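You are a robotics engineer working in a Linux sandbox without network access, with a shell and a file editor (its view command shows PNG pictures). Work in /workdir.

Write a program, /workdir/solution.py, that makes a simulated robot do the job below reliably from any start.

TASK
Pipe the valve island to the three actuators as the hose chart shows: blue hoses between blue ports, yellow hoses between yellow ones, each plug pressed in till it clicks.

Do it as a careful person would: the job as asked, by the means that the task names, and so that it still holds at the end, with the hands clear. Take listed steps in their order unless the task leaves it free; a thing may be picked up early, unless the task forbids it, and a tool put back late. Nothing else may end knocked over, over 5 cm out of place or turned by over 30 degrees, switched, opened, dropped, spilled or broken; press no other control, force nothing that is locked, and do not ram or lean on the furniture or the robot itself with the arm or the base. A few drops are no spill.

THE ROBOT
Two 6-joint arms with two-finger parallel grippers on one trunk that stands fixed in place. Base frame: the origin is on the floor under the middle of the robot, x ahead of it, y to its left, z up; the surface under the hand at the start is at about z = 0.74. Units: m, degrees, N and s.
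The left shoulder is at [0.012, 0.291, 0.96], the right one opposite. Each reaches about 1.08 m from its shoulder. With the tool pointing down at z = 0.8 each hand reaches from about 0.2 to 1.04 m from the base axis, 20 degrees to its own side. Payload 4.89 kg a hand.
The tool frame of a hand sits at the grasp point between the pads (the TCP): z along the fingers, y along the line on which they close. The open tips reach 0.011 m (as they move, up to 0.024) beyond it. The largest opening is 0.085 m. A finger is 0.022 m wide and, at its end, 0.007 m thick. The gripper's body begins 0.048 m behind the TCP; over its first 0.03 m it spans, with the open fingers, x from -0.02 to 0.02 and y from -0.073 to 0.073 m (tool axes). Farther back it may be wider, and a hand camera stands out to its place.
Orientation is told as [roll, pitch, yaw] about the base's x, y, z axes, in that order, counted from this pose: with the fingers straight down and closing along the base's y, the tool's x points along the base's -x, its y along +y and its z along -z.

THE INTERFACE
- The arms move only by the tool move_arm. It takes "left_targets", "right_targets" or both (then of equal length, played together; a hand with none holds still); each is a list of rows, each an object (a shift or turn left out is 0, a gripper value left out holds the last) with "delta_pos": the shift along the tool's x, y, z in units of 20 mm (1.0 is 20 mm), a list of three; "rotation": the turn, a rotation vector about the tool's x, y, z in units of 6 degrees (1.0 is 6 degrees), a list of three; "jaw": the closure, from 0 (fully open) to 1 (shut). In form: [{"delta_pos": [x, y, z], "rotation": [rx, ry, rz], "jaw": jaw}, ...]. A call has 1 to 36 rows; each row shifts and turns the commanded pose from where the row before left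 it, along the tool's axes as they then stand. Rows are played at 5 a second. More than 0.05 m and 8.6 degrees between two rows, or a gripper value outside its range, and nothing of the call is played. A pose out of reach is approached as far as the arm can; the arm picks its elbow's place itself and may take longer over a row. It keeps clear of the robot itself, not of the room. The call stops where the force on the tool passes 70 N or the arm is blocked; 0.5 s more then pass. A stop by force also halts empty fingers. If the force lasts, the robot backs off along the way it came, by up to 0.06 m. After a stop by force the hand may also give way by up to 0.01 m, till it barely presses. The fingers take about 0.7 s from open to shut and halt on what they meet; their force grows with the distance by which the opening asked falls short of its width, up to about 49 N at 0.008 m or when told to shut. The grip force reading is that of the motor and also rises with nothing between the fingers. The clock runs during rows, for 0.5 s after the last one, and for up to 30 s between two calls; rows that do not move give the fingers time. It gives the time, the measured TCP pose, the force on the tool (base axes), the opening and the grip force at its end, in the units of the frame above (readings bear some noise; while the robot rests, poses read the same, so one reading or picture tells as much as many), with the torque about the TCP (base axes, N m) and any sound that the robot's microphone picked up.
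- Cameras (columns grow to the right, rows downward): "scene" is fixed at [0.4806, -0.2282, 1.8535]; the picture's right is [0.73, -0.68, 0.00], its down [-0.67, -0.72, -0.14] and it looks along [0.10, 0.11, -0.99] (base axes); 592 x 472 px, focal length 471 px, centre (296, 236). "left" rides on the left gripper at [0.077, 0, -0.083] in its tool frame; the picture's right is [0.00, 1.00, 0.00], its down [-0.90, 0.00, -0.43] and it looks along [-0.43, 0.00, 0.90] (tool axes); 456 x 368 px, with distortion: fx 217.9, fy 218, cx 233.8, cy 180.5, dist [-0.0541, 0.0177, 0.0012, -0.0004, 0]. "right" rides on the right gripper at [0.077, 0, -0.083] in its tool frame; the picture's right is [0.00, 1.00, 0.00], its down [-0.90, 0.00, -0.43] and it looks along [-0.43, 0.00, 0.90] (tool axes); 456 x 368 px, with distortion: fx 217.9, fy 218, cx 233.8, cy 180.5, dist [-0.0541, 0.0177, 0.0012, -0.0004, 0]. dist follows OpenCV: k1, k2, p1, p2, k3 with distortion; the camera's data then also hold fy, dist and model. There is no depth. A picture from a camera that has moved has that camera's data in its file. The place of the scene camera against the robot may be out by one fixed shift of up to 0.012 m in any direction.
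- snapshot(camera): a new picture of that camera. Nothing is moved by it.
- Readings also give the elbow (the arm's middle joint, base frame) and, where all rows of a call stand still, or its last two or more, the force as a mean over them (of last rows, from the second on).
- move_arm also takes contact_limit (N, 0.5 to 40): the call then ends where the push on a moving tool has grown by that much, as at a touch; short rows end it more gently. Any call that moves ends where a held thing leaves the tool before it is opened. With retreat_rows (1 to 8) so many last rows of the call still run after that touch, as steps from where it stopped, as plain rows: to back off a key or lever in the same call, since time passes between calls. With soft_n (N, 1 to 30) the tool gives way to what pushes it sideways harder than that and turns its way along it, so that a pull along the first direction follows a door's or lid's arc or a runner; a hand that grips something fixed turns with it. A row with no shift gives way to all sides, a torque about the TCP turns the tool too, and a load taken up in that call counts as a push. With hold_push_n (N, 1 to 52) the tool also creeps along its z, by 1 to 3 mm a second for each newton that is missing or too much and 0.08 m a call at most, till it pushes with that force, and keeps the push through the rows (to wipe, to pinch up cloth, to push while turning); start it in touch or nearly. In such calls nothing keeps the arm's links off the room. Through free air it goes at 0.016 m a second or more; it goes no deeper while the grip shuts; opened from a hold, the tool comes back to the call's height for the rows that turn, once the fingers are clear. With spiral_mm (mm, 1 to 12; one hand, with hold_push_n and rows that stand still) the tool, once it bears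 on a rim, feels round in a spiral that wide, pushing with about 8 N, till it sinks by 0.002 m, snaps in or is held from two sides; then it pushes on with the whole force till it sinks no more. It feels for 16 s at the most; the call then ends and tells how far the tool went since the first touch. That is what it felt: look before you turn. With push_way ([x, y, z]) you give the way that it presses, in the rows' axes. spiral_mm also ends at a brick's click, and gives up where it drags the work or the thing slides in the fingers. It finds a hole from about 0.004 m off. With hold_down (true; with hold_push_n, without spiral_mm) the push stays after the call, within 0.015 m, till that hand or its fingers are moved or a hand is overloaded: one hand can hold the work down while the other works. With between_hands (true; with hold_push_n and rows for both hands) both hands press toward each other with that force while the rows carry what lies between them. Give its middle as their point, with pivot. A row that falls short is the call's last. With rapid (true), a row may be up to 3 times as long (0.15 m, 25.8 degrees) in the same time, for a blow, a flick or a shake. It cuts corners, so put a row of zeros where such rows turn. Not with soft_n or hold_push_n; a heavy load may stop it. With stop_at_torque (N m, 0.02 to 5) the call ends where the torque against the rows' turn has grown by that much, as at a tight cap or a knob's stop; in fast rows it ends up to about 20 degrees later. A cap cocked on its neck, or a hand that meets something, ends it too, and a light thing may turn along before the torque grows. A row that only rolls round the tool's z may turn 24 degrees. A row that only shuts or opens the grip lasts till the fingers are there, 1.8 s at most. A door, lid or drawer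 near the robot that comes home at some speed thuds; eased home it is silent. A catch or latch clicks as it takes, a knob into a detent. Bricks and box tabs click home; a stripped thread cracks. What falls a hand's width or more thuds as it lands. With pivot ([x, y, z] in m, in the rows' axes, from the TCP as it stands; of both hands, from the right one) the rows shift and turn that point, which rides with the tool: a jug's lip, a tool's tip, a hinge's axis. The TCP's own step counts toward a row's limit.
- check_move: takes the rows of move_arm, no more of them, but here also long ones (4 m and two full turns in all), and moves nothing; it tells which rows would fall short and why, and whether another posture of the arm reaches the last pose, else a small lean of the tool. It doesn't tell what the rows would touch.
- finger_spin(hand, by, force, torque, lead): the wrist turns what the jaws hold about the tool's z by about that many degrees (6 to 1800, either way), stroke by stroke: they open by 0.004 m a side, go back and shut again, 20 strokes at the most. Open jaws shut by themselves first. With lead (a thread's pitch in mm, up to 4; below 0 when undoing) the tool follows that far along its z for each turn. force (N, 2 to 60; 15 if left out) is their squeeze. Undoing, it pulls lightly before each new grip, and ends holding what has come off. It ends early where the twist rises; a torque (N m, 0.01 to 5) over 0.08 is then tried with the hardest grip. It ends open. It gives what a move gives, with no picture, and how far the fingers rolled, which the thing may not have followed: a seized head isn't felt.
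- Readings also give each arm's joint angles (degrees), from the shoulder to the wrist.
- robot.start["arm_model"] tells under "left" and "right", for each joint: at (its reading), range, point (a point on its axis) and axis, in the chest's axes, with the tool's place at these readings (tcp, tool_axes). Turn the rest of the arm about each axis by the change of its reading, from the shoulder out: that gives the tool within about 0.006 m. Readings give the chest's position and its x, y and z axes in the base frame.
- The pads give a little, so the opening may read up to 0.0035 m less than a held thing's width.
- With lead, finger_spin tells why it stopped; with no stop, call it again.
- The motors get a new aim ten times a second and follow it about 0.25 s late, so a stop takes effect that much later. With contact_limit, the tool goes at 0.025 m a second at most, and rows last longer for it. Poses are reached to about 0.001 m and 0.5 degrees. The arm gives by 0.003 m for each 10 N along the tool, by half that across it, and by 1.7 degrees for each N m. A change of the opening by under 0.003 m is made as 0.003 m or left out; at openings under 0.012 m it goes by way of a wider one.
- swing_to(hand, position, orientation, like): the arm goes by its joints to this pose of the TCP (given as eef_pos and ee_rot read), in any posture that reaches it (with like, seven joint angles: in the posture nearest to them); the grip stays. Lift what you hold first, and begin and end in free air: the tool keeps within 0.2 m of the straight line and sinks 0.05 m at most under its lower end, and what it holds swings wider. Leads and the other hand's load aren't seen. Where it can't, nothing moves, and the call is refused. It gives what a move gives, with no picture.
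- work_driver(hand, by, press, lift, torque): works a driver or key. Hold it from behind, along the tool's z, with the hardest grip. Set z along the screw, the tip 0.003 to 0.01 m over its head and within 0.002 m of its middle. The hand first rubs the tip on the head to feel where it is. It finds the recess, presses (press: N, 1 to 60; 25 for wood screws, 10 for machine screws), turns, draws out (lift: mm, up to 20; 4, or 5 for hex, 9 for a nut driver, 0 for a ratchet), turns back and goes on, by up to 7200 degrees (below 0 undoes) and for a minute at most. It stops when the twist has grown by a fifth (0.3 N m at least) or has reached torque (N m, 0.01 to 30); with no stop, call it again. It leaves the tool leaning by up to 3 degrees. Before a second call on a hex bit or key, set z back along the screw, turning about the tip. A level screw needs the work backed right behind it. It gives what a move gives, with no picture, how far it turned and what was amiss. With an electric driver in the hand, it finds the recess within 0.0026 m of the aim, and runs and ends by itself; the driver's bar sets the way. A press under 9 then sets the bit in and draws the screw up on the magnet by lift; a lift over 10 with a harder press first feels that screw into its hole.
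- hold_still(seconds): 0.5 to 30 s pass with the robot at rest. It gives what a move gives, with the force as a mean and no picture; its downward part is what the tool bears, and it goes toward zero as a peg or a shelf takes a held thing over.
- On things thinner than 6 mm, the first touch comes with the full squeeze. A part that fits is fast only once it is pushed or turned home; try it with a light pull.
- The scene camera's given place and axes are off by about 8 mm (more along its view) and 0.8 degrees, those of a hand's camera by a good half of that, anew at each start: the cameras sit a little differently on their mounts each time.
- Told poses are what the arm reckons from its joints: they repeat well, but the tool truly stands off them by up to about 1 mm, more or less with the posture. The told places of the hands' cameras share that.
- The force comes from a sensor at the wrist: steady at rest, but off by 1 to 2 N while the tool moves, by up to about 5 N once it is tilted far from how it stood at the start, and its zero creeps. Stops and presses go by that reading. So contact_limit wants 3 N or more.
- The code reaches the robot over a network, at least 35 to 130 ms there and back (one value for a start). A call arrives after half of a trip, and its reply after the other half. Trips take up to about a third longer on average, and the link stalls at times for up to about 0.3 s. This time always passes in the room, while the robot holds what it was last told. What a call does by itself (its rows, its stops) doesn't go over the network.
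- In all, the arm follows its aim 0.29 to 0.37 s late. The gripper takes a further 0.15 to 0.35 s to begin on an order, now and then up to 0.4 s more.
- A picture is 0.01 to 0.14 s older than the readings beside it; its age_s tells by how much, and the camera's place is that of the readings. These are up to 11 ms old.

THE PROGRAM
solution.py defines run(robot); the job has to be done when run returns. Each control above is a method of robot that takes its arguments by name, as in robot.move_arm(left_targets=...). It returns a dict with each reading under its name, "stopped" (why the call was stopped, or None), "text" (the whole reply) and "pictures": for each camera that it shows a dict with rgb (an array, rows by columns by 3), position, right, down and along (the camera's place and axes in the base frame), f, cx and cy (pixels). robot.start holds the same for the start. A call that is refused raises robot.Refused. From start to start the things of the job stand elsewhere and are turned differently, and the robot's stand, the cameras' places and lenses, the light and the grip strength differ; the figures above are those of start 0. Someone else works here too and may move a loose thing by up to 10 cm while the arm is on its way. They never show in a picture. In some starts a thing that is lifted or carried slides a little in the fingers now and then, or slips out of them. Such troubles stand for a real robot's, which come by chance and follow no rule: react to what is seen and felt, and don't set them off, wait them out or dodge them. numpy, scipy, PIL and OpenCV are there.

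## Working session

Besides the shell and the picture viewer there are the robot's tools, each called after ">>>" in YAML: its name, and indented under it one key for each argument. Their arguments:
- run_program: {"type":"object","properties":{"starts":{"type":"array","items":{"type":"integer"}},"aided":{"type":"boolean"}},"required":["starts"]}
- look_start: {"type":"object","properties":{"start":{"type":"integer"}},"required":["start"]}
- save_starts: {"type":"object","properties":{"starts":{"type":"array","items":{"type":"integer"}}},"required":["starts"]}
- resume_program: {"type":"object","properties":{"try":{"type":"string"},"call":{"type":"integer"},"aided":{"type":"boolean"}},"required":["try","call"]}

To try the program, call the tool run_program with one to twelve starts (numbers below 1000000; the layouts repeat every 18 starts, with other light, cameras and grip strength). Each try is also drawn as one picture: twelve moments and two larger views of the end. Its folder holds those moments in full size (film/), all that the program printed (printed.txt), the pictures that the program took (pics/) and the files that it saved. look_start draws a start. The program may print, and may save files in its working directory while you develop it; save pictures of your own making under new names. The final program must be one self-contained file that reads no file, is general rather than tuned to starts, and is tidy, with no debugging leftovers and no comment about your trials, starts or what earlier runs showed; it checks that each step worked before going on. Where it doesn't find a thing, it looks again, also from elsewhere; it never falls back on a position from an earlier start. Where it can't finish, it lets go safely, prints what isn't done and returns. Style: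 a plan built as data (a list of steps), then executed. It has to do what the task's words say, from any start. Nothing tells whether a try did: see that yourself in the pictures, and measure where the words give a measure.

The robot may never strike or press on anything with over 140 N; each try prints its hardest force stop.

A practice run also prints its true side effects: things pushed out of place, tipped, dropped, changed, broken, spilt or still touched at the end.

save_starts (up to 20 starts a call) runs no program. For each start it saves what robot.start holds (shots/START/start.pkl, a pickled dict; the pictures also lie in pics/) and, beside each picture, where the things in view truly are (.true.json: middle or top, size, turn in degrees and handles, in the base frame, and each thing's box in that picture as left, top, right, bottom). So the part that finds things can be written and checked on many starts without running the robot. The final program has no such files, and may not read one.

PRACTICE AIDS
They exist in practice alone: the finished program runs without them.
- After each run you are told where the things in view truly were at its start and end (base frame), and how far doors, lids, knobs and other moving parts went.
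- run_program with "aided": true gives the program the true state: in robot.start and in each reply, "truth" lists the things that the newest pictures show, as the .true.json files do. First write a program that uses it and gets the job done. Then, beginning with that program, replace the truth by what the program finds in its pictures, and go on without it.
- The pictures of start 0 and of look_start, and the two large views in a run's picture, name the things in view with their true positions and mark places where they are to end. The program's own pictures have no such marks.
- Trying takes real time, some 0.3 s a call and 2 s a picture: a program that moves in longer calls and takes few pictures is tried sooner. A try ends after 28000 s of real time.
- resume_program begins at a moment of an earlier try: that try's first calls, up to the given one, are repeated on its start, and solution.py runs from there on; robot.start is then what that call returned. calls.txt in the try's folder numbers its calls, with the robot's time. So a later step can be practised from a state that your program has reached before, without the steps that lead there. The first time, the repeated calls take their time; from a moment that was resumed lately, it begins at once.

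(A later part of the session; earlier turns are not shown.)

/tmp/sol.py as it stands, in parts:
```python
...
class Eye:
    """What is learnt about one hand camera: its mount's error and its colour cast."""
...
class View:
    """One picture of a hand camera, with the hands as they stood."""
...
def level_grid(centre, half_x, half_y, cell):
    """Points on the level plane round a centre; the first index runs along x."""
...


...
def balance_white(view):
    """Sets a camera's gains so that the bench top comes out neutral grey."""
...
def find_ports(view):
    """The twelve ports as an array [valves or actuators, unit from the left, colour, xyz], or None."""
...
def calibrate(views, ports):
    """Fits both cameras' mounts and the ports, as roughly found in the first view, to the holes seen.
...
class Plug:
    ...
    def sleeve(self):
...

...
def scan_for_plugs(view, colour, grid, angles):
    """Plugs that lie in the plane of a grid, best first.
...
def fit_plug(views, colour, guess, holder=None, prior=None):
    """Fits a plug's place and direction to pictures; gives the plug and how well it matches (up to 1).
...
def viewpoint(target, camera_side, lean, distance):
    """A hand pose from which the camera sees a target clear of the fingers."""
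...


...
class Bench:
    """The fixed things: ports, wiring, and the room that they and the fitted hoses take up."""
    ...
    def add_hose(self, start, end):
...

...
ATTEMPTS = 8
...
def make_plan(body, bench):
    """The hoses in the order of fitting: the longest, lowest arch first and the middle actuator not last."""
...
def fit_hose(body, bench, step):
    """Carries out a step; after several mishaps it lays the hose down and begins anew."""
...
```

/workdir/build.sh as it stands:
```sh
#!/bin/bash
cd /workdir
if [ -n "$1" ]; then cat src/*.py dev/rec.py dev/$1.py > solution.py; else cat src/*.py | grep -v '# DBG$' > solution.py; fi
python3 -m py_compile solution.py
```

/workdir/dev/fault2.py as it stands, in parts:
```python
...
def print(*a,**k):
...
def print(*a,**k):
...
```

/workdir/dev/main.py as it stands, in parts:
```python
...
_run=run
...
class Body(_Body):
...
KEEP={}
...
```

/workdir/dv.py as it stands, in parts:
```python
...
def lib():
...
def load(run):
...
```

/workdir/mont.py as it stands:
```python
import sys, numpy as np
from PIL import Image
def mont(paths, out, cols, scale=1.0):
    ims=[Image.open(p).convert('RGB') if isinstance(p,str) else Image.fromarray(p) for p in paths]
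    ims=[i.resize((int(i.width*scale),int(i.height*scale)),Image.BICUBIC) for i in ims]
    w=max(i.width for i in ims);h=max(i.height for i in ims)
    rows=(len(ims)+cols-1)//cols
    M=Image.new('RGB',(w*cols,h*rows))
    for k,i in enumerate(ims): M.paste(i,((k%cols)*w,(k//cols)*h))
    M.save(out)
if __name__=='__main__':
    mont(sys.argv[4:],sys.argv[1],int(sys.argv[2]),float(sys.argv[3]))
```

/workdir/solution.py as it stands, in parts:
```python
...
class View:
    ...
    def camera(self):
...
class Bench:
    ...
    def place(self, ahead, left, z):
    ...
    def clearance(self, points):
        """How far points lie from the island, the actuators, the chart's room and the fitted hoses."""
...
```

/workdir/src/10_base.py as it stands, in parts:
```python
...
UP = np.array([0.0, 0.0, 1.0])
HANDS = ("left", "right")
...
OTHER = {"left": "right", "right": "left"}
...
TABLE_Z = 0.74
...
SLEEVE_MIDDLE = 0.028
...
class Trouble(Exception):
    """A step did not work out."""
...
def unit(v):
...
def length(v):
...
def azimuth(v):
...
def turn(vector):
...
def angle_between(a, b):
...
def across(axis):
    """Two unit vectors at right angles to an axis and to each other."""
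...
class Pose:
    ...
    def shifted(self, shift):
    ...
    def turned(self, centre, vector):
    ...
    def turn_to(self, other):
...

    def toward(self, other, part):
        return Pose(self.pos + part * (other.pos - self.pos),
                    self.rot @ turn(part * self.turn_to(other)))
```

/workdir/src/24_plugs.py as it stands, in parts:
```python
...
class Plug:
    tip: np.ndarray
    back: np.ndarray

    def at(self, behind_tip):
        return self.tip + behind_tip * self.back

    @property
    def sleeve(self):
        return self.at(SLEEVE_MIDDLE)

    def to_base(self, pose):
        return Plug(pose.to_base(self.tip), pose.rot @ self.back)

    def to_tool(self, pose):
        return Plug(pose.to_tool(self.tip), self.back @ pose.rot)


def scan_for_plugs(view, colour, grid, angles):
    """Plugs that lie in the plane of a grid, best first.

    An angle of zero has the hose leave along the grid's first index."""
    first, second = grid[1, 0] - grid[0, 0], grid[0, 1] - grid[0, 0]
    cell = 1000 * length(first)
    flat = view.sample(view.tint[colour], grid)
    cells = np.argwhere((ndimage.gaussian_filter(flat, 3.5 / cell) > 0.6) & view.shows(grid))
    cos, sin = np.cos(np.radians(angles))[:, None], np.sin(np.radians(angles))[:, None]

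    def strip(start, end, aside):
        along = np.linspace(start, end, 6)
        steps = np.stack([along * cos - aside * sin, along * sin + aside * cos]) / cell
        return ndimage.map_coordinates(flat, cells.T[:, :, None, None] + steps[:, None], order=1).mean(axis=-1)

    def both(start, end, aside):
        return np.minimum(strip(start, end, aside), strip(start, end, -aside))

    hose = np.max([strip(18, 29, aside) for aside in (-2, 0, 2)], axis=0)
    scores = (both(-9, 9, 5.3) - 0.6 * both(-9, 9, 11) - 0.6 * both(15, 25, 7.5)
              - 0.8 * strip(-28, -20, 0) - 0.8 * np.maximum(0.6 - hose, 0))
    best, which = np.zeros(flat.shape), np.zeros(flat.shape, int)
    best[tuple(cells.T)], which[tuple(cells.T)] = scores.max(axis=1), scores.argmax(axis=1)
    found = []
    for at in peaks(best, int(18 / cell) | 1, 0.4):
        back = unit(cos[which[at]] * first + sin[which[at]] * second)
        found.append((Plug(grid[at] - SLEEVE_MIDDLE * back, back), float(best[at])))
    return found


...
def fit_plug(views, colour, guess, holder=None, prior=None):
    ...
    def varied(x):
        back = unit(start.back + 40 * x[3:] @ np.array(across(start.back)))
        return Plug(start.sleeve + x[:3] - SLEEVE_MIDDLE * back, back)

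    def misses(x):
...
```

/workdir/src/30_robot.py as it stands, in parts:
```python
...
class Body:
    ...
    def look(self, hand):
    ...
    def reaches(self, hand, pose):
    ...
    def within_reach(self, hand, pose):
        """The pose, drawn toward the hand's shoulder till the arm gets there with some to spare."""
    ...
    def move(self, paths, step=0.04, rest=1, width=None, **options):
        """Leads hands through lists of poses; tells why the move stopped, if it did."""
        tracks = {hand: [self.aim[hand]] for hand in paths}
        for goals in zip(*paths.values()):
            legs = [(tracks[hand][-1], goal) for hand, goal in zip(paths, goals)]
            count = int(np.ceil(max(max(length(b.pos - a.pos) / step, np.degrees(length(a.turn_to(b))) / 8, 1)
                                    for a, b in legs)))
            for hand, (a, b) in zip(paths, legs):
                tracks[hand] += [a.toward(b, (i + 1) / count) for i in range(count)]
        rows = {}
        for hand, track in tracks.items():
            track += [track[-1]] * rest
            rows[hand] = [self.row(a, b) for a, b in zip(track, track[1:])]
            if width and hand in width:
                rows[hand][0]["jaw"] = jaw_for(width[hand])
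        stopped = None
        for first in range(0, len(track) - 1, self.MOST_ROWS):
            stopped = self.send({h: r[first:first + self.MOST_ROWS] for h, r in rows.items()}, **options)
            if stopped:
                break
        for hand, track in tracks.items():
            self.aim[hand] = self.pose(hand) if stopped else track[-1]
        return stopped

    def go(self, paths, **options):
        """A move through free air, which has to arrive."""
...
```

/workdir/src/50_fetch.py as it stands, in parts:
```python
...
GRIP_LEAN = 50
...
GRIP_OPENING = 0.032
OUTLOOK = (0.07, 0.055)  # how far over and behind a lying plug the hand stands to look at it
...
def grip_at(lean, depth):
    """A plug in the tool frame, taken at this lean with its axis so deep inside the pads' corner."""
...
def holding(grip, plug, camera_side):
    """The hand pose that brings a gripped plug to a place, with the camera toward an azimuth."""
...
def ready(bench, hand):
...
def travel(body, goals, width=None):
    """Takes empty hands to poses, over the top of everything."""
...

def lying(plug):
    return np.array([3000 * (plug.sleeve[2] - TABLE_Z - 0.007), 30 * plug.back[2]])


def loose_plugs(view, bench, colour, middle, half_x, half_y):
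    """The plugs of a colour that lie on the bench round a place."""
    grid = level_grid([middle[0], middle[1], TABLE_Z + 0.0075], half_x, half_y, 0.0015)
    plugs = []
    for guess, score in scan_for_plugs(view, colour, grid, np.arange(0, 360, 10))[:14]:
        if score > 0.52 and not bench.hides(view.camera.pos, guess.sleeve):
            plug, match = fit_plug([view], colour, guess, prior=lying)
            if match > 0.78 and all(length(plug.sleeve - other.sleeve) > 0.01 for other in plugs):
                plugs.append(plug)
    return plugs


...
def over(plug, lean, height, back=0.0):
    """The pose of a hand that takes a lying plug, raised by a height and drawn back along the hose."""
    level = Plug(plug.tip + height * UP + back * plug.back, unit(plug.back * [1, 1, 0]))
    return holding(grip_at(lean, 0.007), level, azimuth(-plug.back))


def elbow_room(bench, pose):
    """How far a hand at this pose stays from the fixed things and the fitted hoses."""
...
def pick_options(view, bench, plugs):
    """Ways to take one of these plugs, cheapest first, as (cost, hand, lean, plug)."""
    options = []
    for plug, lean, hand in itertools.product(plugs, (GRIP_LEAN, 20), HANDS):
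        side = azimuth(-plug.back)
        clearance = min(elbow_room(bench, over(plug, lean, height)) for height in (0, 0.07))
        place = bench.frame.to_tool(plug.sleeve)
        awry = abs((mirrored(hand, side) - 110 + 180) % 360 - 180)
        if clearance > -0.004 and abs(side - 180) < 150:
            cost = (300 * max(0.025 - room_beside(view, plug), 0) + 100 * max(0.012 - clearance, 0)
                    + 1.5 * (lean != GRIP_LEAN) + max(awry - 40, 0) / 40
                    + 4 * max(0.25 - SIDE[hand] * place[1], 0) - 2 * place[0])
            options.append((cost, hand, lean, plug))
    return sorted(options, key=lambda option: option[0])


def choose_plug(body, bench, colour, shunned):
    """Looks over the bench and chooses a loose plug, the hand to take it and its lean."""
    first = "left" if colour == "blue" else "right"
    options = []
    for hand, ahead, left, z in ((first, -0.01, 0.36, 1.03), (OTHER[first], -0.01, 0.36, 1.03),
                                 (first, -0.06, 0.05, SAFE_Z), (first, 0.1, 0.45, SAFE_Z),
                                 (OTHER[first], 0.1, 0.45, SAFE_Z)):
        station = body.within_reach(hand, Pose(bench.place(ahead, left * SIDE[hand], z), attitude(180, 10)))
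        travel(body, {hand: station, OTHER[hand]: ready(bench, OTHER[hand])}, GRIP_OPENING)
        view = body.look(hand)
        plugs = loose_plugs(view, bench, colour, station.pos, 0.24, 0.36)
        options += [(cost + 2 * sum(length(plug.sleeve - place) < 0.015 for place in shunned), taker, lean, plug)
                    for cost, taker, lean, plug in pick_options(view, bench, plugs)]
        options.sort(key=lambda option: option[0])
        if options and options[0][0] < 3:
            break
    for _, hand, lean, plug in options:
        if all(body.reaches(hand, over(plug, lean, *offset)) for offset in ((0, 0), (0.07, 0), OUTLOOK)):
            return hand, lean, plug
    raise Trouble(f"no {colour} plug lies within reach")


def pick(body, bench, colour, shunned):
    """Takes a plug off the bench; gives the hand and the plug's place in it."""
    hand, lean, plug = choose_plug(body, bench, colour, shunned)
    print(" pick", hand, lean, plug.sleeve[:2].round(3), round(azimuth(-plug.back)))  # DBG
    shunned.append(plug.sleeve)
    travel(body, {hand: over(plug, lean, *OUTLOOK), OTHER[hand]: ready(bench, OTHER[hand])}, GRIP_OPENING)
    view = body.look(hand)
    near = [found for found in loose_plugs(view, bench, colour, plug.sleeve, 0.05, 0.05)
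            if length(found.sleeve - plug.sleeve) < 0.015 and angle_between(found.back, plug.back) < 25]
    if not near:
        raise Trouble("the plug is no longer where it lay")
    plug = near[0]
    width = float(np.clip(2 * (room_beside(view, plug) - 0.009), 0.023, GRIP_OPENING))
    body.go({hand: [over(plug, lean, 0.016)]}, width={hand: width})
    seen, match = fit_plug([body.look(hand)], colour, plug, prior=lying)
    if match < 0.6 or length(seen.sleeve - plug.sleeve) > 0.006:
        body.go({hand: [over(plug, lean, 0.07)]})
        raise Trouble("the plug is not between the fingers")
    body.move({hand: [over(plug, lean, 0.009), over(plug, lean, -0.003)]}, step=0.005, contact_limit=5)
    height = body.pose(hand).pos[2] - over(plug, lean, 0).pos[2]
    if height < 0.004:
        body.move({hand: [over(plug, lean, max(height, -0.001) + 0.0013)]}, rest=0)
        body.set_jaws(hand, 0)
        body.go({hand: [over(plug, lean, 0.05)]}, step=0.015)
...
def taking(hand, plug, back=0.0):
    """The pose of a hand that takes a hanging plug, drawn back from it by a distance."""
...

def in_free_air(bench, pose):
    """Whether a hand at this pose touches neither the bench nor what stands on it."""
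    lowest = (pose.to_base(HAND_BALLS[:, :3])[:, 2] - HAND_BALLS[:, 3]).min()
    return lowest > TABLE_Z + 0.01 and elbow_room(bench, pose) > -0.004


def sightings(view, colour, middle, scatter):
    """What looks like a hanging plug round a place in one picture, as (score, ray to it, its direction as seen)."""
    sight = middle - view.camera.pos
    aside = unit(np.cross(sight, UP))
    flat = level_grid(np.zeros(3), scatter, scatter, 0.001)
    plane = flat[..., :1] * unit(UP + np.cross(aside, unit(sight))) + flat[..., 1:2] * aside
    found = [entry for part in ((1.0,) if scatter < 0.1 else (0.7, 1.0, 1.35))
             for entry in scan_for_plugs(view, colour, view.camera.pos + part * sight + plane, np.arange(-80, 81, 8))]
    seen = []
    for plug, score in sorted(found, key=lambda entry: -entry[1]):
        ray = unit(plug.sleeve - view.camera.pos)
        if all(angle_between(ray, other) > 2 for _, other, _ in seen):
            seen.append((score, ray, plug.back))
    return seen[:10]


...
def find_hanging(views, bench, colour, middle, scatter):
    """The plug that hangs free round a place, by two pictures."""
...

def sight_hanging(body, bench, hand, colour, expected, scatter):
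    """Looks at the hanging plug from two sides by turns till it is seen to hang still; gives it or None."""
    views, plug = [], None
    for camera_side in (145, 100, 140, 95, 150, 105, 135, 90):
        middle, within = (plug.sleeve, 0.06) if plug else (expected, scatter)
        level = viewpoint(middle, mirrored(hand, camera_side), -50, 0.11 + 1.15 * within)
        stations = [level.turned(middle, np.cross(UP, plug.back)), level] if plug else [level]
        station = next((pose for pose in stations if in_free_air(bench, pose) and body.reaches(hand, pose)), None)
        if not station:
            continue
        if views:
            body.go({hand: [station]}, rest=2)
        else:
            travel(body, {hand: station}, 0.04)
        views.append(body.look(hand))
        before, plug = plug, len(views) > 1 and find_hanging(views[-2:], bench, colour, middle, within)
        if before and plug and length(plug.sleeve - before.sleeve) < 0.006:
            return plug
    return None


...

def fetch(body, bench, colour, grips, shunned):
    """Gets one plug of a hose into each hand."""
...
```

```bash
cd /workdir && python3 - <<'EOF'
import pickle,glob
f=sorted(glob.glob('/workdir/shots/*/start.pkl'))[0]
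d=pickle.load(open(f,'rb'))
m=d['arm_model']['right']
print(type(m), m.keys() if isinstance(m,dict) else len(m))
for k,v in m.items(): print(k, str(v)[:900])
EOF
cat dev/r2.py | head -40
cat > t11.py <<'EOF'
# replay of a final-build run from its pictures (no rec.pkl)
import json,glob,sys,numpy as np
from PIL import Image
import dv
S=dv.lib()
def views(run):
    eyes={h:S.Eye() for h in S.HANDS}; out={}
    cam=np.stack([[0,1,0],[-0.9026,0,-0.4305],[-0.4305,0,0.9026]],axis=1)
    for f in sorted(glob.glob(f'runs/{run}/pics/*.png'),key=lambda f:int(f.split('/')[-1].split('_')[0])):
        n,h=f.split('/')[-1][:-4].split('_')
        if h=='scene' or int(n)==0: continue
        p=json.load(open(f[:-4]+'.json')); p['rgb']=np.array(Image.open(f).convert('RGB'))
        ax=np.stack([p[k] for k in('right','down','along')],axis=1); R=ax@cam.T
        pose=S.Pose(np.array(p['position'])-R@[0.077,0,-0.083],R)
        out[int(n)]=S.View(p,h,{h:(pose,0.032)},eyes[h])
    return out
def survey(V):
    ks=sorted(V)
    for k in ks[:18]: V[k].hands={V[k].hand:(V[k].hands[V[k].hand][0],0.085)}
    S.balance_white(V[ks[0]]); S.balance_white(V[ks[1]])
    ports=S.find_ports(V[ks[2]])
    ports,sup=S.calibrate([V[ks[2]]]+[V[k] for k in ks[4:18]],ports)
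    print(sup); return S.Bench(ports,[1,2,0])
if __name__=='__main__':
    V=views('031_start305'); b=survey(V); print(b.ports[0,1,1], [V[k].eye.mount for k in sorted(V)[:2]])
    for k in sorted(V):
        if 540<=k<=700 and V[k].hand=='right':
            v=V[k]; pos=v.hands['right'][0].pos
            grid=S.level_grid([.7,-.45,S.TABLE_Z+.0075],.28,.15,.0015)
            o=[]
            for g,sc in S.scan_for_plugs(v,'yellow',grid,np.arange(0,360,10))[:3]:
                p,m=S.fit_plug([v],'yellow',g,prior=S.lying)
                o.append(f'{p.sleeve[:2].round(3)} az{S.azimuth(-p.back):.0f} s{sc:.2f} m{m:.2f}')
            print(k,pos.round(2),' | '.join(o))
EOF
python3 t11.py
```

```text
<class 'dict'> dict_keys(['at', 'range', 'point', 'axis', 'slides', 'tcp', 'tool_axes'])
at [-1.25, -3.48, 0.0, 105.76, 102.26, 89.99, -1.22]
range [[-170.0, 170.0], [-95.0, 112.0], [0.0, 0.0], [2.0, 164.0], [-66.0, 273.0], [-170.0, 170.0], [-175.0, 175.0]]
point [[0.06, -0.42, 0.0], [0.063, -0.282, 0.0], [0.063, -0.282, 0.0], [0.0343, -0.4124, 0.4242], [0.4173, -0.4208, 0.3409], [0.4201, -0.2938, 0.3409], [0.52, -0.296, 0.2409]]
axis [[0.0, 0.0, 1.0], [0.0218, 0.9998, 0.0], [0.0, 0.0, 0.0], [0.0218, 0.9998, 0.0], [-0.0218, -0.9998, 0.0], [-0.9998, 0.0218, 0.0003], [-0.0003, 0.0001, -1.0]]
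slides [False, False, False, False, False, False, False]
tcp [0.52, -0.296, 0.0988]
tool_axes [[-1.0, 0.0004, 0.0003], [0.0004, 1.0, 0.0001], [-0.0003, 0.0001, -1.0]]
PORTS=np.array([[[[0.7388, -0.05885, 0.79632], [0.73875, -0.09481, 0.79632]], [[0.73872, -0.13282, 0.79632], [0.73875, -0.16877, 0.79632]], [[0.73871, -0.20661, 0.79632], [0.73872, -0.24243, 0.79632]]], [[[0.831, 0.0373, 0.82444], [0.83086, 0.00115, 0.82444]], [[0.83048, -0.13299, 0.82444], [0.83041, -0.16892, 0.82444]], [[0.82992, -0.302, 0.82444], [0.83004, -0.33795, 0.82444]]]])
def twisting(pose, port, angles):
    out=[pose]
    for a in angles:
        r=turn(np.radians(a)*UP); out.append(Pose(port+r@(pose.pos-port), r@pose.rot))
    return out+[pose]
def run(robot):
    body=Body(robot)
    for hand in ('right','left'):
        p=body.pose(hand).pos
        port=min(PORTS.reshape(-1,3),key=lambda q:length(q-(p+body.pose(hand).rot@grip_at(50,.009).tip)))
        end=End(port,0); end.unloaded=body.load(hand); z0=p[2]
        def show(tag):
            force,torque=body.load(hand)-end.unloaded
            tilt=torque+np.cross(body.pose(hand).pos-end.port,force)
            print(hand[0],tag,(1000*(body.pose(hand).pos-p)).round(1),force.round(1),tilt.round(3),body.opening(hand),body.reply.get('stopped'),body.reply.get('heard'))
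        for wanted in (20,24,28,32,36,40):
            press(body,hand,end,wanted,(),.0022); show(f'{wanted} plain')
            if end.snapped: break
            body.move({hand:twisting(body.aim[hand],port,(7,-7,7,-7))},step=.02,rest=2); listen(body,end); show('twist')
            if end.snapped: break
        unload(body,hand,end); show('end')
[10 11 13 13 12  8  4  4 10  9  4  4]
[ 0.7889 -0.1188  0.796 ] [array([ 0.0003,  0.0041, -0.0018,  0.0026, -0.003 , -0.0012]), array([-0.0022,  0.0078, -0.006 ,  0.002 ,  0.0002,  0.0031])]
548 [ 0.78 -0.46  1.03] [ 0.54 -0.39] az159 s0.50 m0.98
554 [ 0.73 -0.15  1.06] [ 0.543 -0.372] az139 s0.79 m0.91 | [ 0.865 -0.52 ] az338 s0.77 m0.97 | [ 0.724 -0.461] az158 s0.41 m0.72
559 [ 0.83 -0.54  1.06] [ 0.867 -0.521] az338 s0.73 m0.98
569 [ 0.59 -0.42  0.83] 
574 [ 0.78 -0.46  1.03] [ 0.539 -0.39 ] az159 s0.46 m0.98
581 [ 0.73 -0.15  1.06] [ 0.542 -0.372] az139 s0.77 m0.92 | [ 0.866 -0.52 ] az338 s0.76 m0.97 | [ 0.762 -0.476] az340 s0.44 m0.77
586 [ 0.83 -0.54  1.06] [ 0.867 -0.521] az338 s0.74 m0.98
596 [ 0.6  -0.42  0.83] 
601 [ 0.78 -0.46  1.03] [ 0.54  -0.391] az159 s0.52 m0.98
607 [ 0.73 -0.15  1.06] [ 0.542 -0.372] az139 s0.80 m0.90 | [ 0.865 -0.52 ] az338 s0.78 m0.96 | [ 0.76  -0.476] az340 s0.41 m0.73
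613 [ 0.83 -0.54  1.06] [ 0.867 -0.521] az338 s0.76 m0.98
623 [ 0.59 -0.42  0.83] 
628 [ 0.78 -0.46  1.03] [ 0.54  -0.391] az159 s0.60 m0.98
634 [ 0.73 -0.15  1.06] [ 0.543 -0.372] az139 s0.79 m0.91 | [ 0.866 -0.52 ] az338 s0.76 m0.97 | [ 0.761 -0.476] az340 s0.41 m0.75
639 [ 0.83 -0.54  1.06] [ 0.867 -0.521] az338 s0.75 m0.98
649 [ 0.6  -0.42  0.83] [ 0.547 -0.393] az158 s0.63 m0.83
651 [ 0.56 -0.4   0.78] 
663 [ 0.78 -0.46  1.03] [ 0.54 -0.39] az159 s0.54 m0.98
669 [ 0.73 -0.15  1.06] [ 0.865 -0.52 ] az337 s0.79 m0.97 | [ 0.542 -0.372] az139 s0.78 m0.91
674 [ 0.83 -0.54  1.06] [ 0.867 -0.521] az338 s0.75 m0.98
684 [ 0.6  -0.42  0.83] [ 0.547 -0.394] az158 s0.71 m0.85
686 [ 0.56 -0.4   0.78] 
698 [ 0.78 -0.46  1.03] [ 0.54 -0.39] az159 s0.52 m0.98
```

```bash
cd /workdir && python3 - <<'EOF'
def sub(p, pairs):
    s=open(p).read()
    for old,new in pairs:
        assert s.count(old)==1,(p,old,s.count(old))
        s=s.replace(old,new)
    open(p,'w').write(s)

sub('src/10_base.py',[('''    def toward(self, other, part):
        return Pose(self.pos + part * (other.pos - self.pos),
                    self.rot @ turn(part * self.turn_to(other)))
''','''    def turns_to(self, other):
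        """The way to another attitude, as a swing about the vertical and a turn in the tool frame.

        A wide swing takes the camera round on the robot's side, for the wrist's range ends on the far one."""
        start, end = (azimuth(np.cross(UP, pose.rot[:, 1])) for pose in (self, other))
        swing = np.radians(end - start) * UP * (120 < abs(end - start) < 270)
        return swing, self.turned(self.pos, swing).turn_to(other)

    def toward(self, other, part):
        swing, rest = self.turns_to(other)
        return Pose(self.pos + part * (other.pos - self.pos), turn(part * swing) @ self.rot @ turn(part * rest))
''')])

sub('src/30_robot.py',[('''            count = int(np.ceil(max(max(length(b.pos - a.pos) / step, np.degrees(length(a.turn_to(b))) / 8, 1)
                                    for a, b in legs)))
''','''            shift = max(length(b.pos - a.pos) for a, b in legs)
            angle = max(sum(map(length, a.turns_to(b))) for a, b in legs)
            count = int(np.ceil(max(shift / step, np.degrees(angle) / 8, 1)))
''')])

s=open('src/50_fetch.py').read()
a=s.index('def sightings(view'); b=s.index('def sight_hanging(')
s=s[:a]+s[b:]
open('src/50_fetch.py','w').write(s)

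open('src/24_plugs.py','a').write('''

def level_with(known):
    """A prior for fit_plug that keeps a plug's height and slope."""
    return lambda plug: np.array([3000 * (plug.sleeve - known.sleeve)[2], 30 * (plug.back - known.back)[2]])


def sightings(view, colour, expected, scatter):
    """What looks like a plug near the expected one in a picture, as (score, ray to it, its direction as seen)."""
    sight = expected.sleeve - view.camera.pos
    aside = unit(np.cross(sight, expected.back))
    flat = level_grid(np.zeros(3), scatter, scatter, 0.001)
    plane = flat[..., :1] * unit(expected.back + np.cross(aside, unit(sight))) + flat[..., 1:2] * aside
    found = [entry for part in ((1.0,) if scatter < 0.1 else (0.7, 1.0, 1.35))
             for entry in scan_for_plugs(view, colour, view.camera.pos + part * sight + plane, np.arange(-80, 81, 8))]
    seen = []
    for plug, score in sorted(found, key=lambda entry: -entry[1]):
        ray = unit(plug.sleeve - view.camera.pos)
        if all(angle_between(ray, other) > 2 for _, other, _ in seen):
            seen.append((score, ray, plug.back))
    return seen[:10]


def plugs_in_space(views, bench, colour, expected, scatter):
    """The loose plugs near the expected one, by two pictures; the best match first."""
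    eyes = np.array([view.camera.pos for view in views])
    guesses = []
    for pair in itertools.product(*(sightings(view, colour, expected, scatter) for view in views)):
        scores, rays, backs = map(np.array, zip(*pair))
        far = np.linalg.lstsq(rays.T * [1, -1], eyes[1] - eyes[0], rcond=None)[0]
        points = eyes + far[:, None] * rays
        sleeve = points.mean(axis=0)
        if (length(points[0] - points[1]) < 0.012 and length(sleeve - expected.sleeve) < scatter
                and bench.clearance(sleeve[None])[0] > 0.025):
            normals = unit(np.cross(rays, backs))
            back = unit(np.linalg.solve(normals.T @ normals + 0.05 * np.eye(3), backs.sum(axis=0)))
            guesses += [(scores.sum(), Plug.centred(sleeve, way)) for way in (expected.back, back)]
    fits = [fit_plug(views, colour, guess, prior=lambda plug: 3 * np.cross(plug.back, expected.back))
            for _, guess in sorted(guesses, key=lambda entry: -entry[0])[:6]]
    return [plug for plug, match in sorted(fits, key=lambda fit: -fit[1]) if match > 0.55]
''')
sub('src/24_plugs.py',[('''    back: np.ndarray

    def at(''','''    back: np.ndarray

    @staticmethod
    def centred(sleeve, back):
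        return Plug(sleeve - SLEEVE_MIDDLE * back, back)

    def at('''),
('Plug(grid[at] - SLEEVE_MIDDLE * back, back)','Plug.centred(grid[at], back)'),
('''        back = unit(start.back + 40 * x[3:] @ np.array(across(start.back)))
        return Plug(start.sleeve + x[:3] - SLEEVE_MIDDLE * back, back)
''','''        return Plug.centred(start.sleeve + x[:3], unit(start.back + 40 * x[3:] @ np.array(across(start.back))))
''')])

sub('src/50_fetch.py',[
('''def lying(plug):
    return np.array([3000 * (plug.sleeve[2] - TABLE_Z - 0.007), 30 * plug.back[2]])


''',''),
('''def loose_plugs(view, bench, colour, middle, half_x, half_y):
    """The plugs of a colour that lie on the bench round a place."""
    grid = level_grid([middle[0], middle[1], TABLE_Z + 0.0075], half_x, half_y, 0.0015)
''','''def lying_plugs(view, bench, colour, middle, half_x, half_y):
    """The plugs of a colour that lie on the bench round a place."""
    grid = level_grid([middle[0], middle[1], TABLE_Z + 0.007], half_x, half_y, 0.0015)
'''),
('fit_plug([view], colour, guess, prior=lying)','fit_plug([view], colour, guess, prior=level_with(guess))'),
('                plugs.append(plug)\n','                plugs.append(Plug(plug.tip, unit(plug.back * [1, 1, 0])))\n'),
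('''    level = Plug(plug.tip + height * UP + back * plug.back, unit(plug.back * [1, 1, 0]))
    return holding(grip_at(lean, 0.007), level, azimuth(-plug.back))
''','''    return holding(grip_at(lean, 0.007), plug, azimuth(-plug.back)).shifted(height * UP + back * plug.back)
'''),
('''        if clearance > -0.004 and abs(side - 180) < 150:
''','''        if clearance > -0.004 and abs(side - 180) < 172:
'''),
('''1.5 * (lean != GRIP_LEAN) + max(awry - 40, 0) / 40
''','''1.5 * (lean != GRIP_LEAN) + max(awry - 40, 0) / 40 + max(abs(side - 180) - 140, 0) / 10
'''),
('''def choose_plug(body, bench, colour, shunned):
    """Looks over the bench and chooses a loose plug, the hand to take it and its lean."""
''','''def times_tried(plug, tried):
    return sum(length(plug.sleeve - place) < 0.015 for place in tried)


def choose_plug(body, bench, colour, tried):
    """Looks over the bench and chooses a loose plug, the hand to take it and its lean."""
    def feasible(hand, lean, plug):
        return all(body.reaches(hand, over(plug, lean, *offset)) for offset in ((0, 0), (0.07, 0), OUTLOOK))

'''),
('''        plugs = loose_plugs(view, bench, colour, station.pos, 0.24, 0.36)
        options += [(cost + 2 * sum(length(plug.sleeve - place) < 0.015 for place in shunned), taker, lean, plug)
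                    for cost, taker, lean, plug in pick_options(view, bench, plugs)]
        options.sort(key=lambda option: option[0])
        if options and options[0][0] < 3:
            break
    for _, hand, lean, plug in options:
        if all(body.reaches(hand, over(plug, lean, *offset)) for offset in ((0, 0), (0.07, 0), OUTLOOK)):
            return hand, lean, plug
    raise Trouble(f"no {colour} plug lies within reach")


def pick(body, bench, colour, shunned):
    """Takes a plug off the bench; gives the hand and the plug's place in it."""
    hand, lean, plug = choose_plug(body, bench, colour, shunned)
    print(" pick", hand, lean, plug.sleeve[:2].round(3), round(azimuth(-plug.back)))  # DBG
    shunned.append(plug.sleeve)
    travel(body, {hand: over(plug, lean, *OUTLOOK), OTHER[hand]: ready(bench, OTHER[hand])}, GRIP_OPENING)
    view = body.look(hand)
    near = [found for found in loose_plugs(view, bench, colour, plug.sleeve, 0.05, 0.05)
            if length(found.sleeve - plug.sleeve) < 0.015 and angle_between(found.back, plug.back) < 25]
    if not near:
''','''        plugs = lying_plugs(view, bench, colour, station.pos, 0.24, 0.36)
        options += [(cost + 2 * times_tried(plug, tried), taker, lean, plug)
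                    for cost, taker, lean, plug in pick_options(view, bench, plugs)]
        options.sort(key=lambda option: option[0])
        while options and not feasible(*options[0][1:]):
            del options[0]
        if options and options[0][0] < 3:
            break
    if not options:
        raise Trouble(f"no {colour} plug lies within reach")
    return options[0][1:]


def plugs_off_level(body, bench, view, colour, expected, lean):
    """Looks a second time, from the side, for a plug that droops over the bench's edge or rests on something."""
    hand, outlook = view.hand, body.aim[view.hand]
    station = max((outlook.shifted(aside * outlook.rot[:, 1] + 0.02 * UP) for aside in (-0.07, 0.07)),
                  key=lambda pose: elbow_room(bench, pose))
    body.go({hand: [body.within_reach(hand, station)]})
    plugs = plugs_in_space([view, body.look(hand)], bench, colour, expected, 0.06)
    body.go({hand: [outlook]})
    print(" offlevel", [(p.sleeve.round(4), p.back.round(2)) for p in plugs[:2]], body.robot.calls)  # DBG
    return [plug for plug in plugs if angle_between(plug.back * [1, 1, 0], expected.back) < 35
            and -0.3 < plug.back[2] < 0.8 and elbow_room(bench, over(plug, lean, 0)) > -0.004]


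def pick(body, bench, colour, tried):
    """Takes a plug off the bench; gives the hand and the plug's place in it."""
    hand, lean, plug = choose_plug(body, bench, colour, tried)
    print(" pick", hand, lean, plug.sleeve[:2].round(3), round(azimuth(-plug.back)))  # DBG
    tried.append(plug.sleeve)
    travel(body, {hand: over(plug, lean, *OUTLOOK), OTHER[hand]: ready(bench, OTHER[hand])}, GRIP_OPENING)
    view = body.look(hand)
    near = [found for found in lying_plugs(view, bench, colour, plug.sleeve, 0.05, 0.05)
            if length(found.sleeve - plug.sleeve) < 0.015 and angle_between(found.back, plug.back) < 25]
    if not near or times_tried(plug, tried) > 1:
        near = plugs_off_level(body, bench, view, colour, plug, lean) + near
    if not near:
'''),
('''    body.go({hand: [over(plug, lean, 0.016)]}, width={hand: width})
    seen, match = fit_plug([body.look(hand)], colour, plug, prior=lying)
''','''    body.go({hand: [over(plug, lean, 0.016)]}, width={hand: width})
    seen, match = fit_plug([body.look(hand)], colour, plug, prior=level_with(plug))
'''),
('''        before, plug = plug, len(views) > 1 and find_hanging(views[-2:], bench, colour, middle, within)
''','''        found = plugs_in_space(views[-2:], bench, colour, Plug.centred(middle, UP), within) if views[1:] else []
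        before, plug = plug, next((p for p in found if p.back[2] > 0.25 and in_free_air(bench, taking(hand, p))), None)
'''),
('def fetch(body, bench, colour, grips, shunned):','def fetch(body, bench, colour, grips, tried):'),
('pick(body, bench, colour, shunned)\n    if len','pick(body, bench, colour, tried)\n    if len'),
('''    return sorted(options, key=lambda option: option[0])
''','''    return options
'''),
('Ways to take one of these plugs, cheapest first, as','Ways to take one of these plugs, as'),
])
s=open('src/70_plan.py').read().replace('shunned','tried'); open('src/70_plan.py','w').write(s)
EOF
grep -n "shunned\|lying\b\|loose_plugs\|find_hanging\|hanging(plug" src/*.py; ./build.sh; awk 'length>120' solution.py
cat > /tmp/mk305.py <<'EOF'
import sys; sys.path.insert(0,'/workdir')
import t11, numpy as np
V=t11.views('031_start305'); b=t11.survey(V)
ks=sorted(V); eyes={V[k].hand:V[k].eye for k in ks[:2]}
open('/workdir/dev/state305.txt','w').write('PORTS=np.array(%s)\nEYES=%r\n'%(b.ports.round(5).tolist(),{h:(e.mount.round(6).tolist(),e.gains.round(4).tolist()) for h,e in eyes.items()}))
EOF
python3 /tmp/mk305.py; cat dev/state305.txt; grep -n "" runs/031_start305/calls.txt | sed -n '405,432p' | cut -c1-100 | tr '\n' ';'; grep -h " pick" runs/0[23]*/log.txt | awk '{print $2, $NF}' | awk '{s=($1=="left")?$2:360-$2; print int(s/30)*30}' | sort -n | uniq -c
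```

```text
src/50_fetch.py:12:OUTLOOK = (0.07, 0.055)  # how far over and behind a lying plug the hand stands to look at it
src/50_fetch.py:89:    """How far from a lying plug's axis the bench is free of hoses, on its more crowded side."""
src/50_fetch.py:101:    """The pose of a hand that takes a lying plug, raised by a height and drawn back along the hose."""
[10 11 13 13 12  8  4  4 10  9  4  4]
PORTS=np.array([[[[0.78918, -0.00872, 0.79595], [0.78898, -0.04481, 0.79595]], [[0.78894, -0.08283, 0.79595], [0.78892, -0.11876, 0.79595]], [[0.7888, -0.15669, 0.79595], [0.78869, -0.19285, 0.79595]]], [[[0.88101, 0.08727, 0.82396], [0.88091, 0.05114, 0.82396]], [[0.88085, -0.08317, 0.82396], [0.88071, -0.11912, 0.82396]], [[0.88045, -0.25318, 0.82396], [0.8804, -0.28917, 0.82396]]]])
EYES={'left': ([0.000261, 0.004116, -0.001788, 0.002555, -0.003, -0.001165], [0.7958999872207642, 0.7954999804496765, 0.8410000205039978]), 'right': ([-0.002218, 0.007825, -0.006043, 0.002003, 0.000162, 0.003066], [1.072700023651123, 1.0515999794006348, 1.1471999883651733])}
405:405 576.8 s move_arm;406:406 578.2 s move_arm;407:407 579.7 s move_arm;408:408 582.1 s move_arm;409:409 583.1 s move_arm;410:410 584.9 s move_arm;411:411 587.9 s move_arm;412:412 589.5 s move_arm;413:413 592.5 s move_arm;414:414 593.8 s move_arm;415:415 596.8 s move_arm;416:416 598.2 s move_arm;417:417 601.2 s move_arm;418:418 602.2 s move_arm;419:419 604.0 s move_arm;420:420 607.0 s move_arm;421:421 608.3 s move_arm;422:422 611.3 s move_arm;423:423 612.7 s move_arm;424:424 615.7 s move_arm;425:425 616.7 s move_arm;426:426 618.5 s move_arm;427:427 620.7 s move_arm;428:428 620.8 s check_move;429:429 625.2 s move_arm;430:430 625.3 s snapshot;431:431 625.6 s check_move;432:432 628.6 s move_arm;      8 30
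    178 60
    174 90
     14 120
      3 150
      9 180
     14 210
      2 240
      1 270
```

```bash
cd /workdir && diff -rq src bak/031; 
python3 - <<'EOF'
m=open('/workdir/dev/main.py').read()
st=open('/workdir/dev/state305.txt').read()
t=m+st+'''
def _run(robot):
    body=Body(robot)
    for h,(mo,g) in EYES.items(): body.eyes[h].mount=np.array(mo); body.eyes[h].gains=np.array(g,np.float32)
    bench=Bench(PORTS,[1,2,0]); KEEP['ports']=PORTS
    for v,a in enumerate(bench.wiring):
        for k in range(2):
            if (v,k)!=(1,1): bench.add_hose(PORTS[0,v,k],PORTS[1,a,k])
    travel(body,{h:ready(bench,h) for h in HANDS})
    step=[s for s in make_plan(body,bench) if s.name=='yellow hose of valve 2'][0]
    print('result:',fit_hose(body,bench,step))
ROUNDS=1; ATTEMPTS=5
'''
open('/workdir/dev/r305.py','w').write(t)
open('/workdir/dev/r305b.py','w').write(t+'''
_po=pick_options
def pick_options(view,bench,plugs): return _po(view,bench,[p for p in plugs if p.sleeve[0]<0.7])
''')
EOF
./build.sh r305b
```

```text
Files src/10_base.py and bak/031/10_base.py differ
Files src/24_plugs.py and bak/031/24_plugs.py differ
Files src/30_robot.py and bak/031/30_robot.py differ
Files src/50_fetch.py and bak/031/50_fetch.py differ
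Files src/70_plan.py and bak/031/70_plan.py differ
```

>>> resume_program:
  try: "031_start305"
  call: 427

```text
start 305: the program ran to its end; ended at 776 s after 160 calls; force stops 0; side effects: none; picture: runs/032_start305/film.png
truly, at the start (base frame, m): blue air hose middle [0.62, 0.102, 0.744]; blue hose plug middle [0.62, -0.086, 0.747], turned -179.0 degrees; blue hose plug middle [0.611, 0.29, 0.747], turned 1.0 degrees; blue air hose middle [0.652, 0.164, 0.744]; blue hose plug middle [0.663, -0.024, 0.747], turned -175.0 degrees; blue hose plug middle [0.632, 0.351, 0.747], turned 5.0 degrees; blue air hose middle [0.727, 0.182, 0.744]; blue hose plug middle [0.723, -0.006, 0.747], turned -180.0 degrees; blue hose plug middle [0.722, 0.37, 0.747], turned 0.0 degrees; yellow air hose middle [0.627, -0.368, 0.744]; yellow hose plug middle [0.608, -0.181, 0.747], turned 4.0 degrees; yellow hose plug middle [0.637, -0.556, 0.747], turned -176.0 degrees; yellow air hose middle [0.7, -0.254, 0.744]; yellow hose plug middle [0.728, -0.068, 0.747], turned -10.0 degrees; yellow hose plug middle [0.663, -0.438, 0.747], turned 170.0 degrees; yellow air hose middle [0.776, -0.318, 0.745]
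truly, at the end (base frame, m): blue air hose middle [0.844, -0.158, 0.908]; blue hose plug middle [0.88, -0.252, 0.834], turned -133.0 degrees; blue hose plug middle [0.788, -0.082, 0.806], turned 109.0 degrees; blue air hose middle [0.84, -0.033, 0.917]; blue hose plug middle [0.88, -0.082, 0.834], turned -132.0 degrees; blue hose plug middle [0.788, -0.008, 0.806], turned 110.0 degrees; blue air hose middle [0.839, -0.039, 0.892]; blue hose plug middle [0.788, -0.156, 0.806], turned 160.0 degrees; blue hose plug middle [0.88, 0.088, 0.834], turned 41.0 degrees; yellow air hose middle [0.842, -0.062, 0.914]; yellow hose plug middle [0.788, -0.044, 0.806], turned 80.0 degrees; yellow hose plug middle [0.88, -0.118, 0.834], turned 177.0 degrees; yellow air hose middle [0.839, -0.076, 0.893]; yellow hose plug middle [0.88, 0.051, 0.834], turned 12.0 degrees; yellow hose plug middle [0.788, -0.192, 0.806], turned 136.0 degrees; yellow air hose middle [0.699, -0.449, 0.748]
yellow hose of valve 2: the plug is no longer where it lay
yellow hose of valve 2: the plug was not caught
yellow hose of valve 2: the plug is no longer where it lay
yellow hose of valve 2: the plug is no longer where it lay
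yellow hose of valve 2: the plug is no longer where it lay
result: False
```

```bash
cd /workdir && cat runs/032_start305/log.txt | cut -c1-250; cat > /tmp/a.py <<'EOF'
import sys; sys.path.insert(0,'/workdir')
import dv, numpy as np
S=dv.lib(); d=dv.load('032_start305'); V=dv.views(S,d); b=S.Bench(d['ports'],[1,2,0])
ims=[]
for i,v in enumerate(V):
    if v.e['who'][1] in('pick','plugs_off_level'):
        print(i,v.e['call'],v.e['who'][1],v.hands[v.hand][0].pos); ims.append(v.raw)
dv.mont(ims[:9],'/workdir/v/m.png',3,0.9)
EOF
python3 /tmp/a.py
```

```text
yellow hose of valve 2 624.1 13
 pick right 50 [ 0.542 -0.372] 139
 offlevel [] 31
yellow hose of valve 2: the plug is no longer where it lay
 at call 31
 pick right 50 [ 0.54 -0.39] 159
yellow hose of valve 2: the plug was not caught
 at call 49
 pick right 50 [ 0.542 -0.372] 140
 offlevel [] 85
yellow hose of valve 2: the plug is no longer where it lay
 at call 85
 pick right 50 [ 0.543 -0.372] 139
 offlevel [] 121
yellow hose of valve 2: the plug is no longer where it lay
 at call 121
 pick right 50 [ 0.543 -0.372] 139
 offlevel [] 157
yellow hose of valve 2: the plug is no longer where it lay
 at call 157
result: FalseTraceback (most recent call last):
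  File "/tmp/a.py", line 8, in <module>
    dv.mont(ims[:9],'/workdir/v/m.png',3,0.9)
    ~~~~~~~^^^^^^^^^^^^^^^^^^^^^^^^^^^^^^^^^^
  File "/workdir/mont.py", line 6, in mont
    w=max(i.width for i in ims);h=max(i.height for i in ims)
ValueError: max() iterable argument is empty
```

View /workdir/v/m.png

```text
The path /workdir/v/m.png does not exist. Please provide a valid path.
```

```bash
cd /workdir && cat > /tmp/a.py <<'EOF'
import sys; sys.path.insert(0,'/workdir')
import dv, numpy as np
S=dv.lib(); d=dv.load('032_start305'); V=dv.views(S,d); b=S.Bench(d['ports'],[1,2,0])
ims=[]
for i,v in enumerate(V):
    if 'choose_plug' not in v.e['who']:
        print(i,v.e['call'],v.e['who'][:4],v.hands[v.hand][0].pos); ims.append(v.raw)
dv.mont(ims[:6],'/workdir/v/m.png',3,0.9)
EOF
python3 /tmp/a.py
```

```text
3 27 ['call', 'call', 'look', 'pick'] [ 0.5938 -0.4169  0.8335]
4 30 ['call', 'call', 'look', 'plugs_off_level'] [ 0.5468 -0.469   0.853 ]
6 41 ['call', 'call', 'look', 'pick'] [ 0.603  -0.4134  0.8351]
7 43 ['call', 'call', 'look', 'pick'] [ 0.5588 -0.3973  0.781 ]
13 81 ['call', 'call', 'look', 'pick'] [ 0.5943 -0.4161  0.8328]
14 84 ['call', 'call', 'look', 'plugs_off_level'] [ 0.5497 -0.4692  0.8525]
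20 117 ['call', 'call', 'look', 'pick'] [ 0.5938 -0.4154  0.8332]
21 120 ['call', 'call', 'look', 'plugs_off_level'] [ 0.5483 -0.4682  0.8534]
27 153 ['call', 'call', 'look', 'pick'] [ 0.5943 -0.4161  0.8334]
28 156 ['call', 'call', 'look', 'plugs_off_level'] [ 0.549  -0.4692  0.8531]
```

View /workdir/v/m.png

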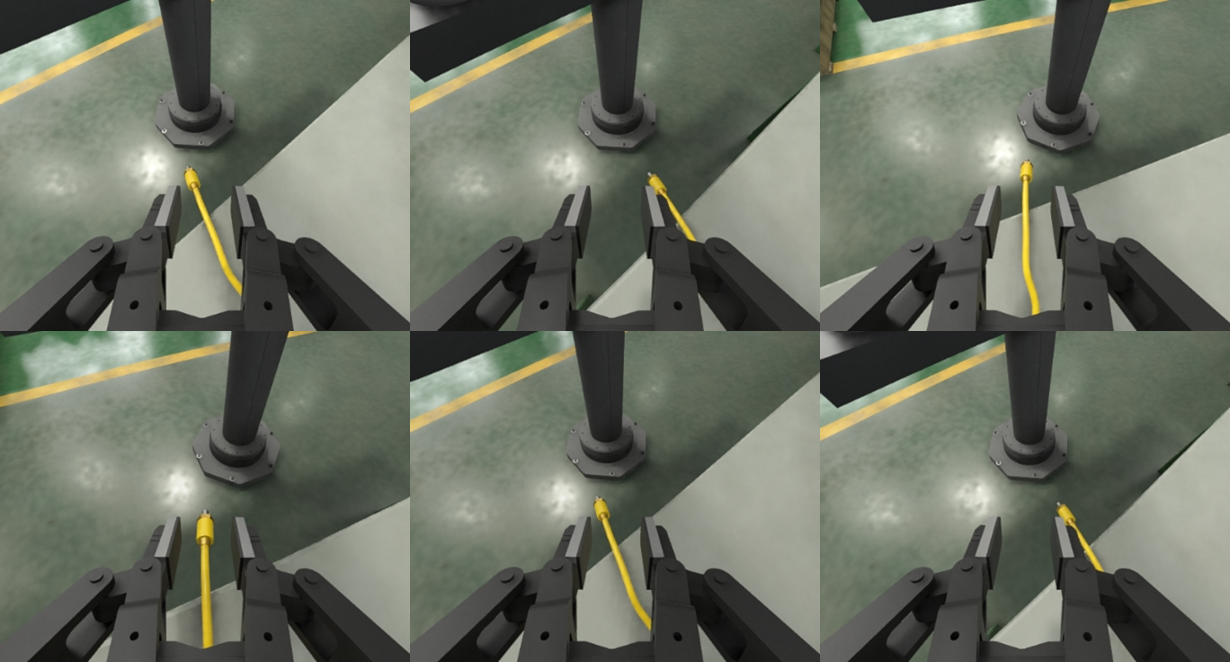

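```bash
cd /workdir && python3 - <<'EOF'
p='src/50_fetch.py'
s=open(p).read()
a=s.index('def plugs_off_level('); b=s.index('def pick(body')
s=s[:a]+'''def plugs_off_level(body, bench, hand, colour, expected, lean):
    """Looks from two places for a plug that droops over the bench's edge or rests on something."""
    outlook, above = body.aim[hand], viewpoint(expected.sleeve, azimuth(-expected.back), 10, 0.18)
    stations = [above.shifted(aside * above.rot[:, 1]) for aside in (-0.045, 0.045)]
    if not all(in_free_air(bench, station) and body.reaches(hand, station) for station in stations):
        return []
    views = []
    for station in stations:
        body.go({hand: [station]})
        views.append(body.look(hand))
    body.go({hand: [outlook]})
    print(" offlevel", [(p.sleeve.round(4), p.back.round(2)) for p in plugs_in_space(views, bench, colour, expected, 0.06)[:2]], body.robot.calls)  # DBG
    return [plug for plug in plugs_in_space(views, bench, colour, expected, 0.06)
            if angle_between(plug.back * [1, 1, 0], expected.back) < 35 and -0.3 < plug.back[2] < 0.8
            and elbow_room(bench, over(plug, lean, 0)) > -0.004]


'''+s[b:]
s=s.replace('plugs_off_level(body, bench, view, colour, plug, lean) + near','plugs_off_level(body, bench, hand, colour, plug, lean) + near')
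# keep in_free_air next to elbow_room
a=s.index('def in_free_air('); b=s.index('def sight_hanging(')
f=s[a:b]; s=s[:a]+s[b:]
s=s.replace('def pick_options(',f+'def pick_options(')
open(p,'w').write(s)
EOF
./build.sh r305b
```

```text
(no output)
```

>>> resume_program:
  try: "031_start305"
  call: 427

```text
start 305: the program ran to its end; ended at 739 s after 89 calls; force stops 0; side effects: none; picture: runs/033_start305/film.png
truly, at the start (base frame, m): blue air hose middle [0.62, 0.102, 0.744]; blue hose plug middle [0.62, -0.086, 0.747], turned -179.0 degrees; blue hose plug middle [0.611, 0.29, 0.747], turned 1.0 degrees; blue air hose middle [0.652, 0.164, 0.744]; blue hose plug middle [0.663, -0.024, 0.747], turned -175.0 degrees; blue hose plug middle [0.632, 0.351, 0.747], turned 5.0 degrees; blue air hose middle [0.727, 0.182, 0.744]; blue hose plug middle [0.723, -0.006, 0.747], turned -180.0 degrees; blue hose plug middle [0.722, 0.37, 0.747], turned 0.0 degrees; yellow air hose middle [0.627, -0.368, 0.744]; yellow hose plug middle [0.608, -0.181, 0.747], turned 4.0 degrees; yellow hose plug middle [0.637, -0.556, 0.747], turned -176.0 degrees; yellow air hose middle [0.7, -0.254, 0.744]; yellow hose plug middle [0.728, -0.068, 0.747], turned -10.0 degrees; yellow hose plug middle [0.663, -0.438, 0.747], turned 170.0 degrees; yellow air hose middle [0.776, -0.318, 0.745]
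truly, at the end (base frame, m): blue air hose middle [0.844, -0.158, 0.908]; blue hose plug middle [0.88, -0.252, 0.834], turned -133.0 degrees; blue hose plug middle [0.788, -0.082, 0.806], turned 109.0 degrees; blue air hose middle [0.84, -0.033, 0.917]; blue hose plug middle [0.88, -0.082, 0.834], turned -132.0 degrees; blue hose plug middle [0.788, -0.008, 0.806], turned 110.0 degrees; blue air hose middle [0.839, -0.039, 0.892]; blue hose plug middle [0.788, -0.156, 0.806], turned 160.0 degrees; blue hose plug middle [0.88, 0.088, 0.834], turned 41.0 degrees; yellow air hose middle [0.842, -0.062, 0.914]; yellow hose plug middle [0.788, -0.044, 0.806], turned 80.0 degrees; yellow hose plug middle [0.88, -0.118, 0.834], turned 177.0 degrees; yellow air hose middle [0.839, -0.076, 0.893]; yellow hose plug middle [0.88, 0.051, 0.834], turned 12.0 degrees; yellow hose plug middle [0.788, -0.192, 0.806], turned 136.0 degrees; yellow air hose middle [0.837, -0.195, 0.909]
result: True
```

```bash
cd /workdir && cat runs/033_start305/log.txt | cut -c1-250
```

```text
yellow hose of valve 2 624.1 13
 pick right 50 [ 0.543 -0.372] 139
 offlevel [(array([ 0.5335, -0.3883,  0.7178]), array([ 0.79, -0.32,  0.52])), (array([ 0.5335, -0.3883,  0.7178]), array([ 0.79, -0.32,  0.52]))] 34
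 hang right 0 [-3.  0. -1.] [ 0.01 -0.05  1.  ] 53
 grip l 15.6 fwd 1.8 up 0.3 1deg m0.97 grip r 16.0 fwd -3.8 up 1.3 2deg m0.98 hover l 1.2 0.06 hover r -0.6 -0.06 [5.5 5.7] in l [0.1 0.2] 
 [3.9 4.7] in r [0.4 0.3] 
 19~18N/4.0 23~29N/7.2 snap 24~23N/7.3 l
 depth 12.6 18~19N/6.2 29~23N/10.8 snap 25~22N/11.4 r
 depth 14.2result: True
```

```bash
cd /workdir && sed 's/p.sleeve\[0\]<0.7/p.sleeve[0]>0.7/' dev/r305b.py > dev/r305c.py && ./build.sh r305c
```

```text
(no output)
```

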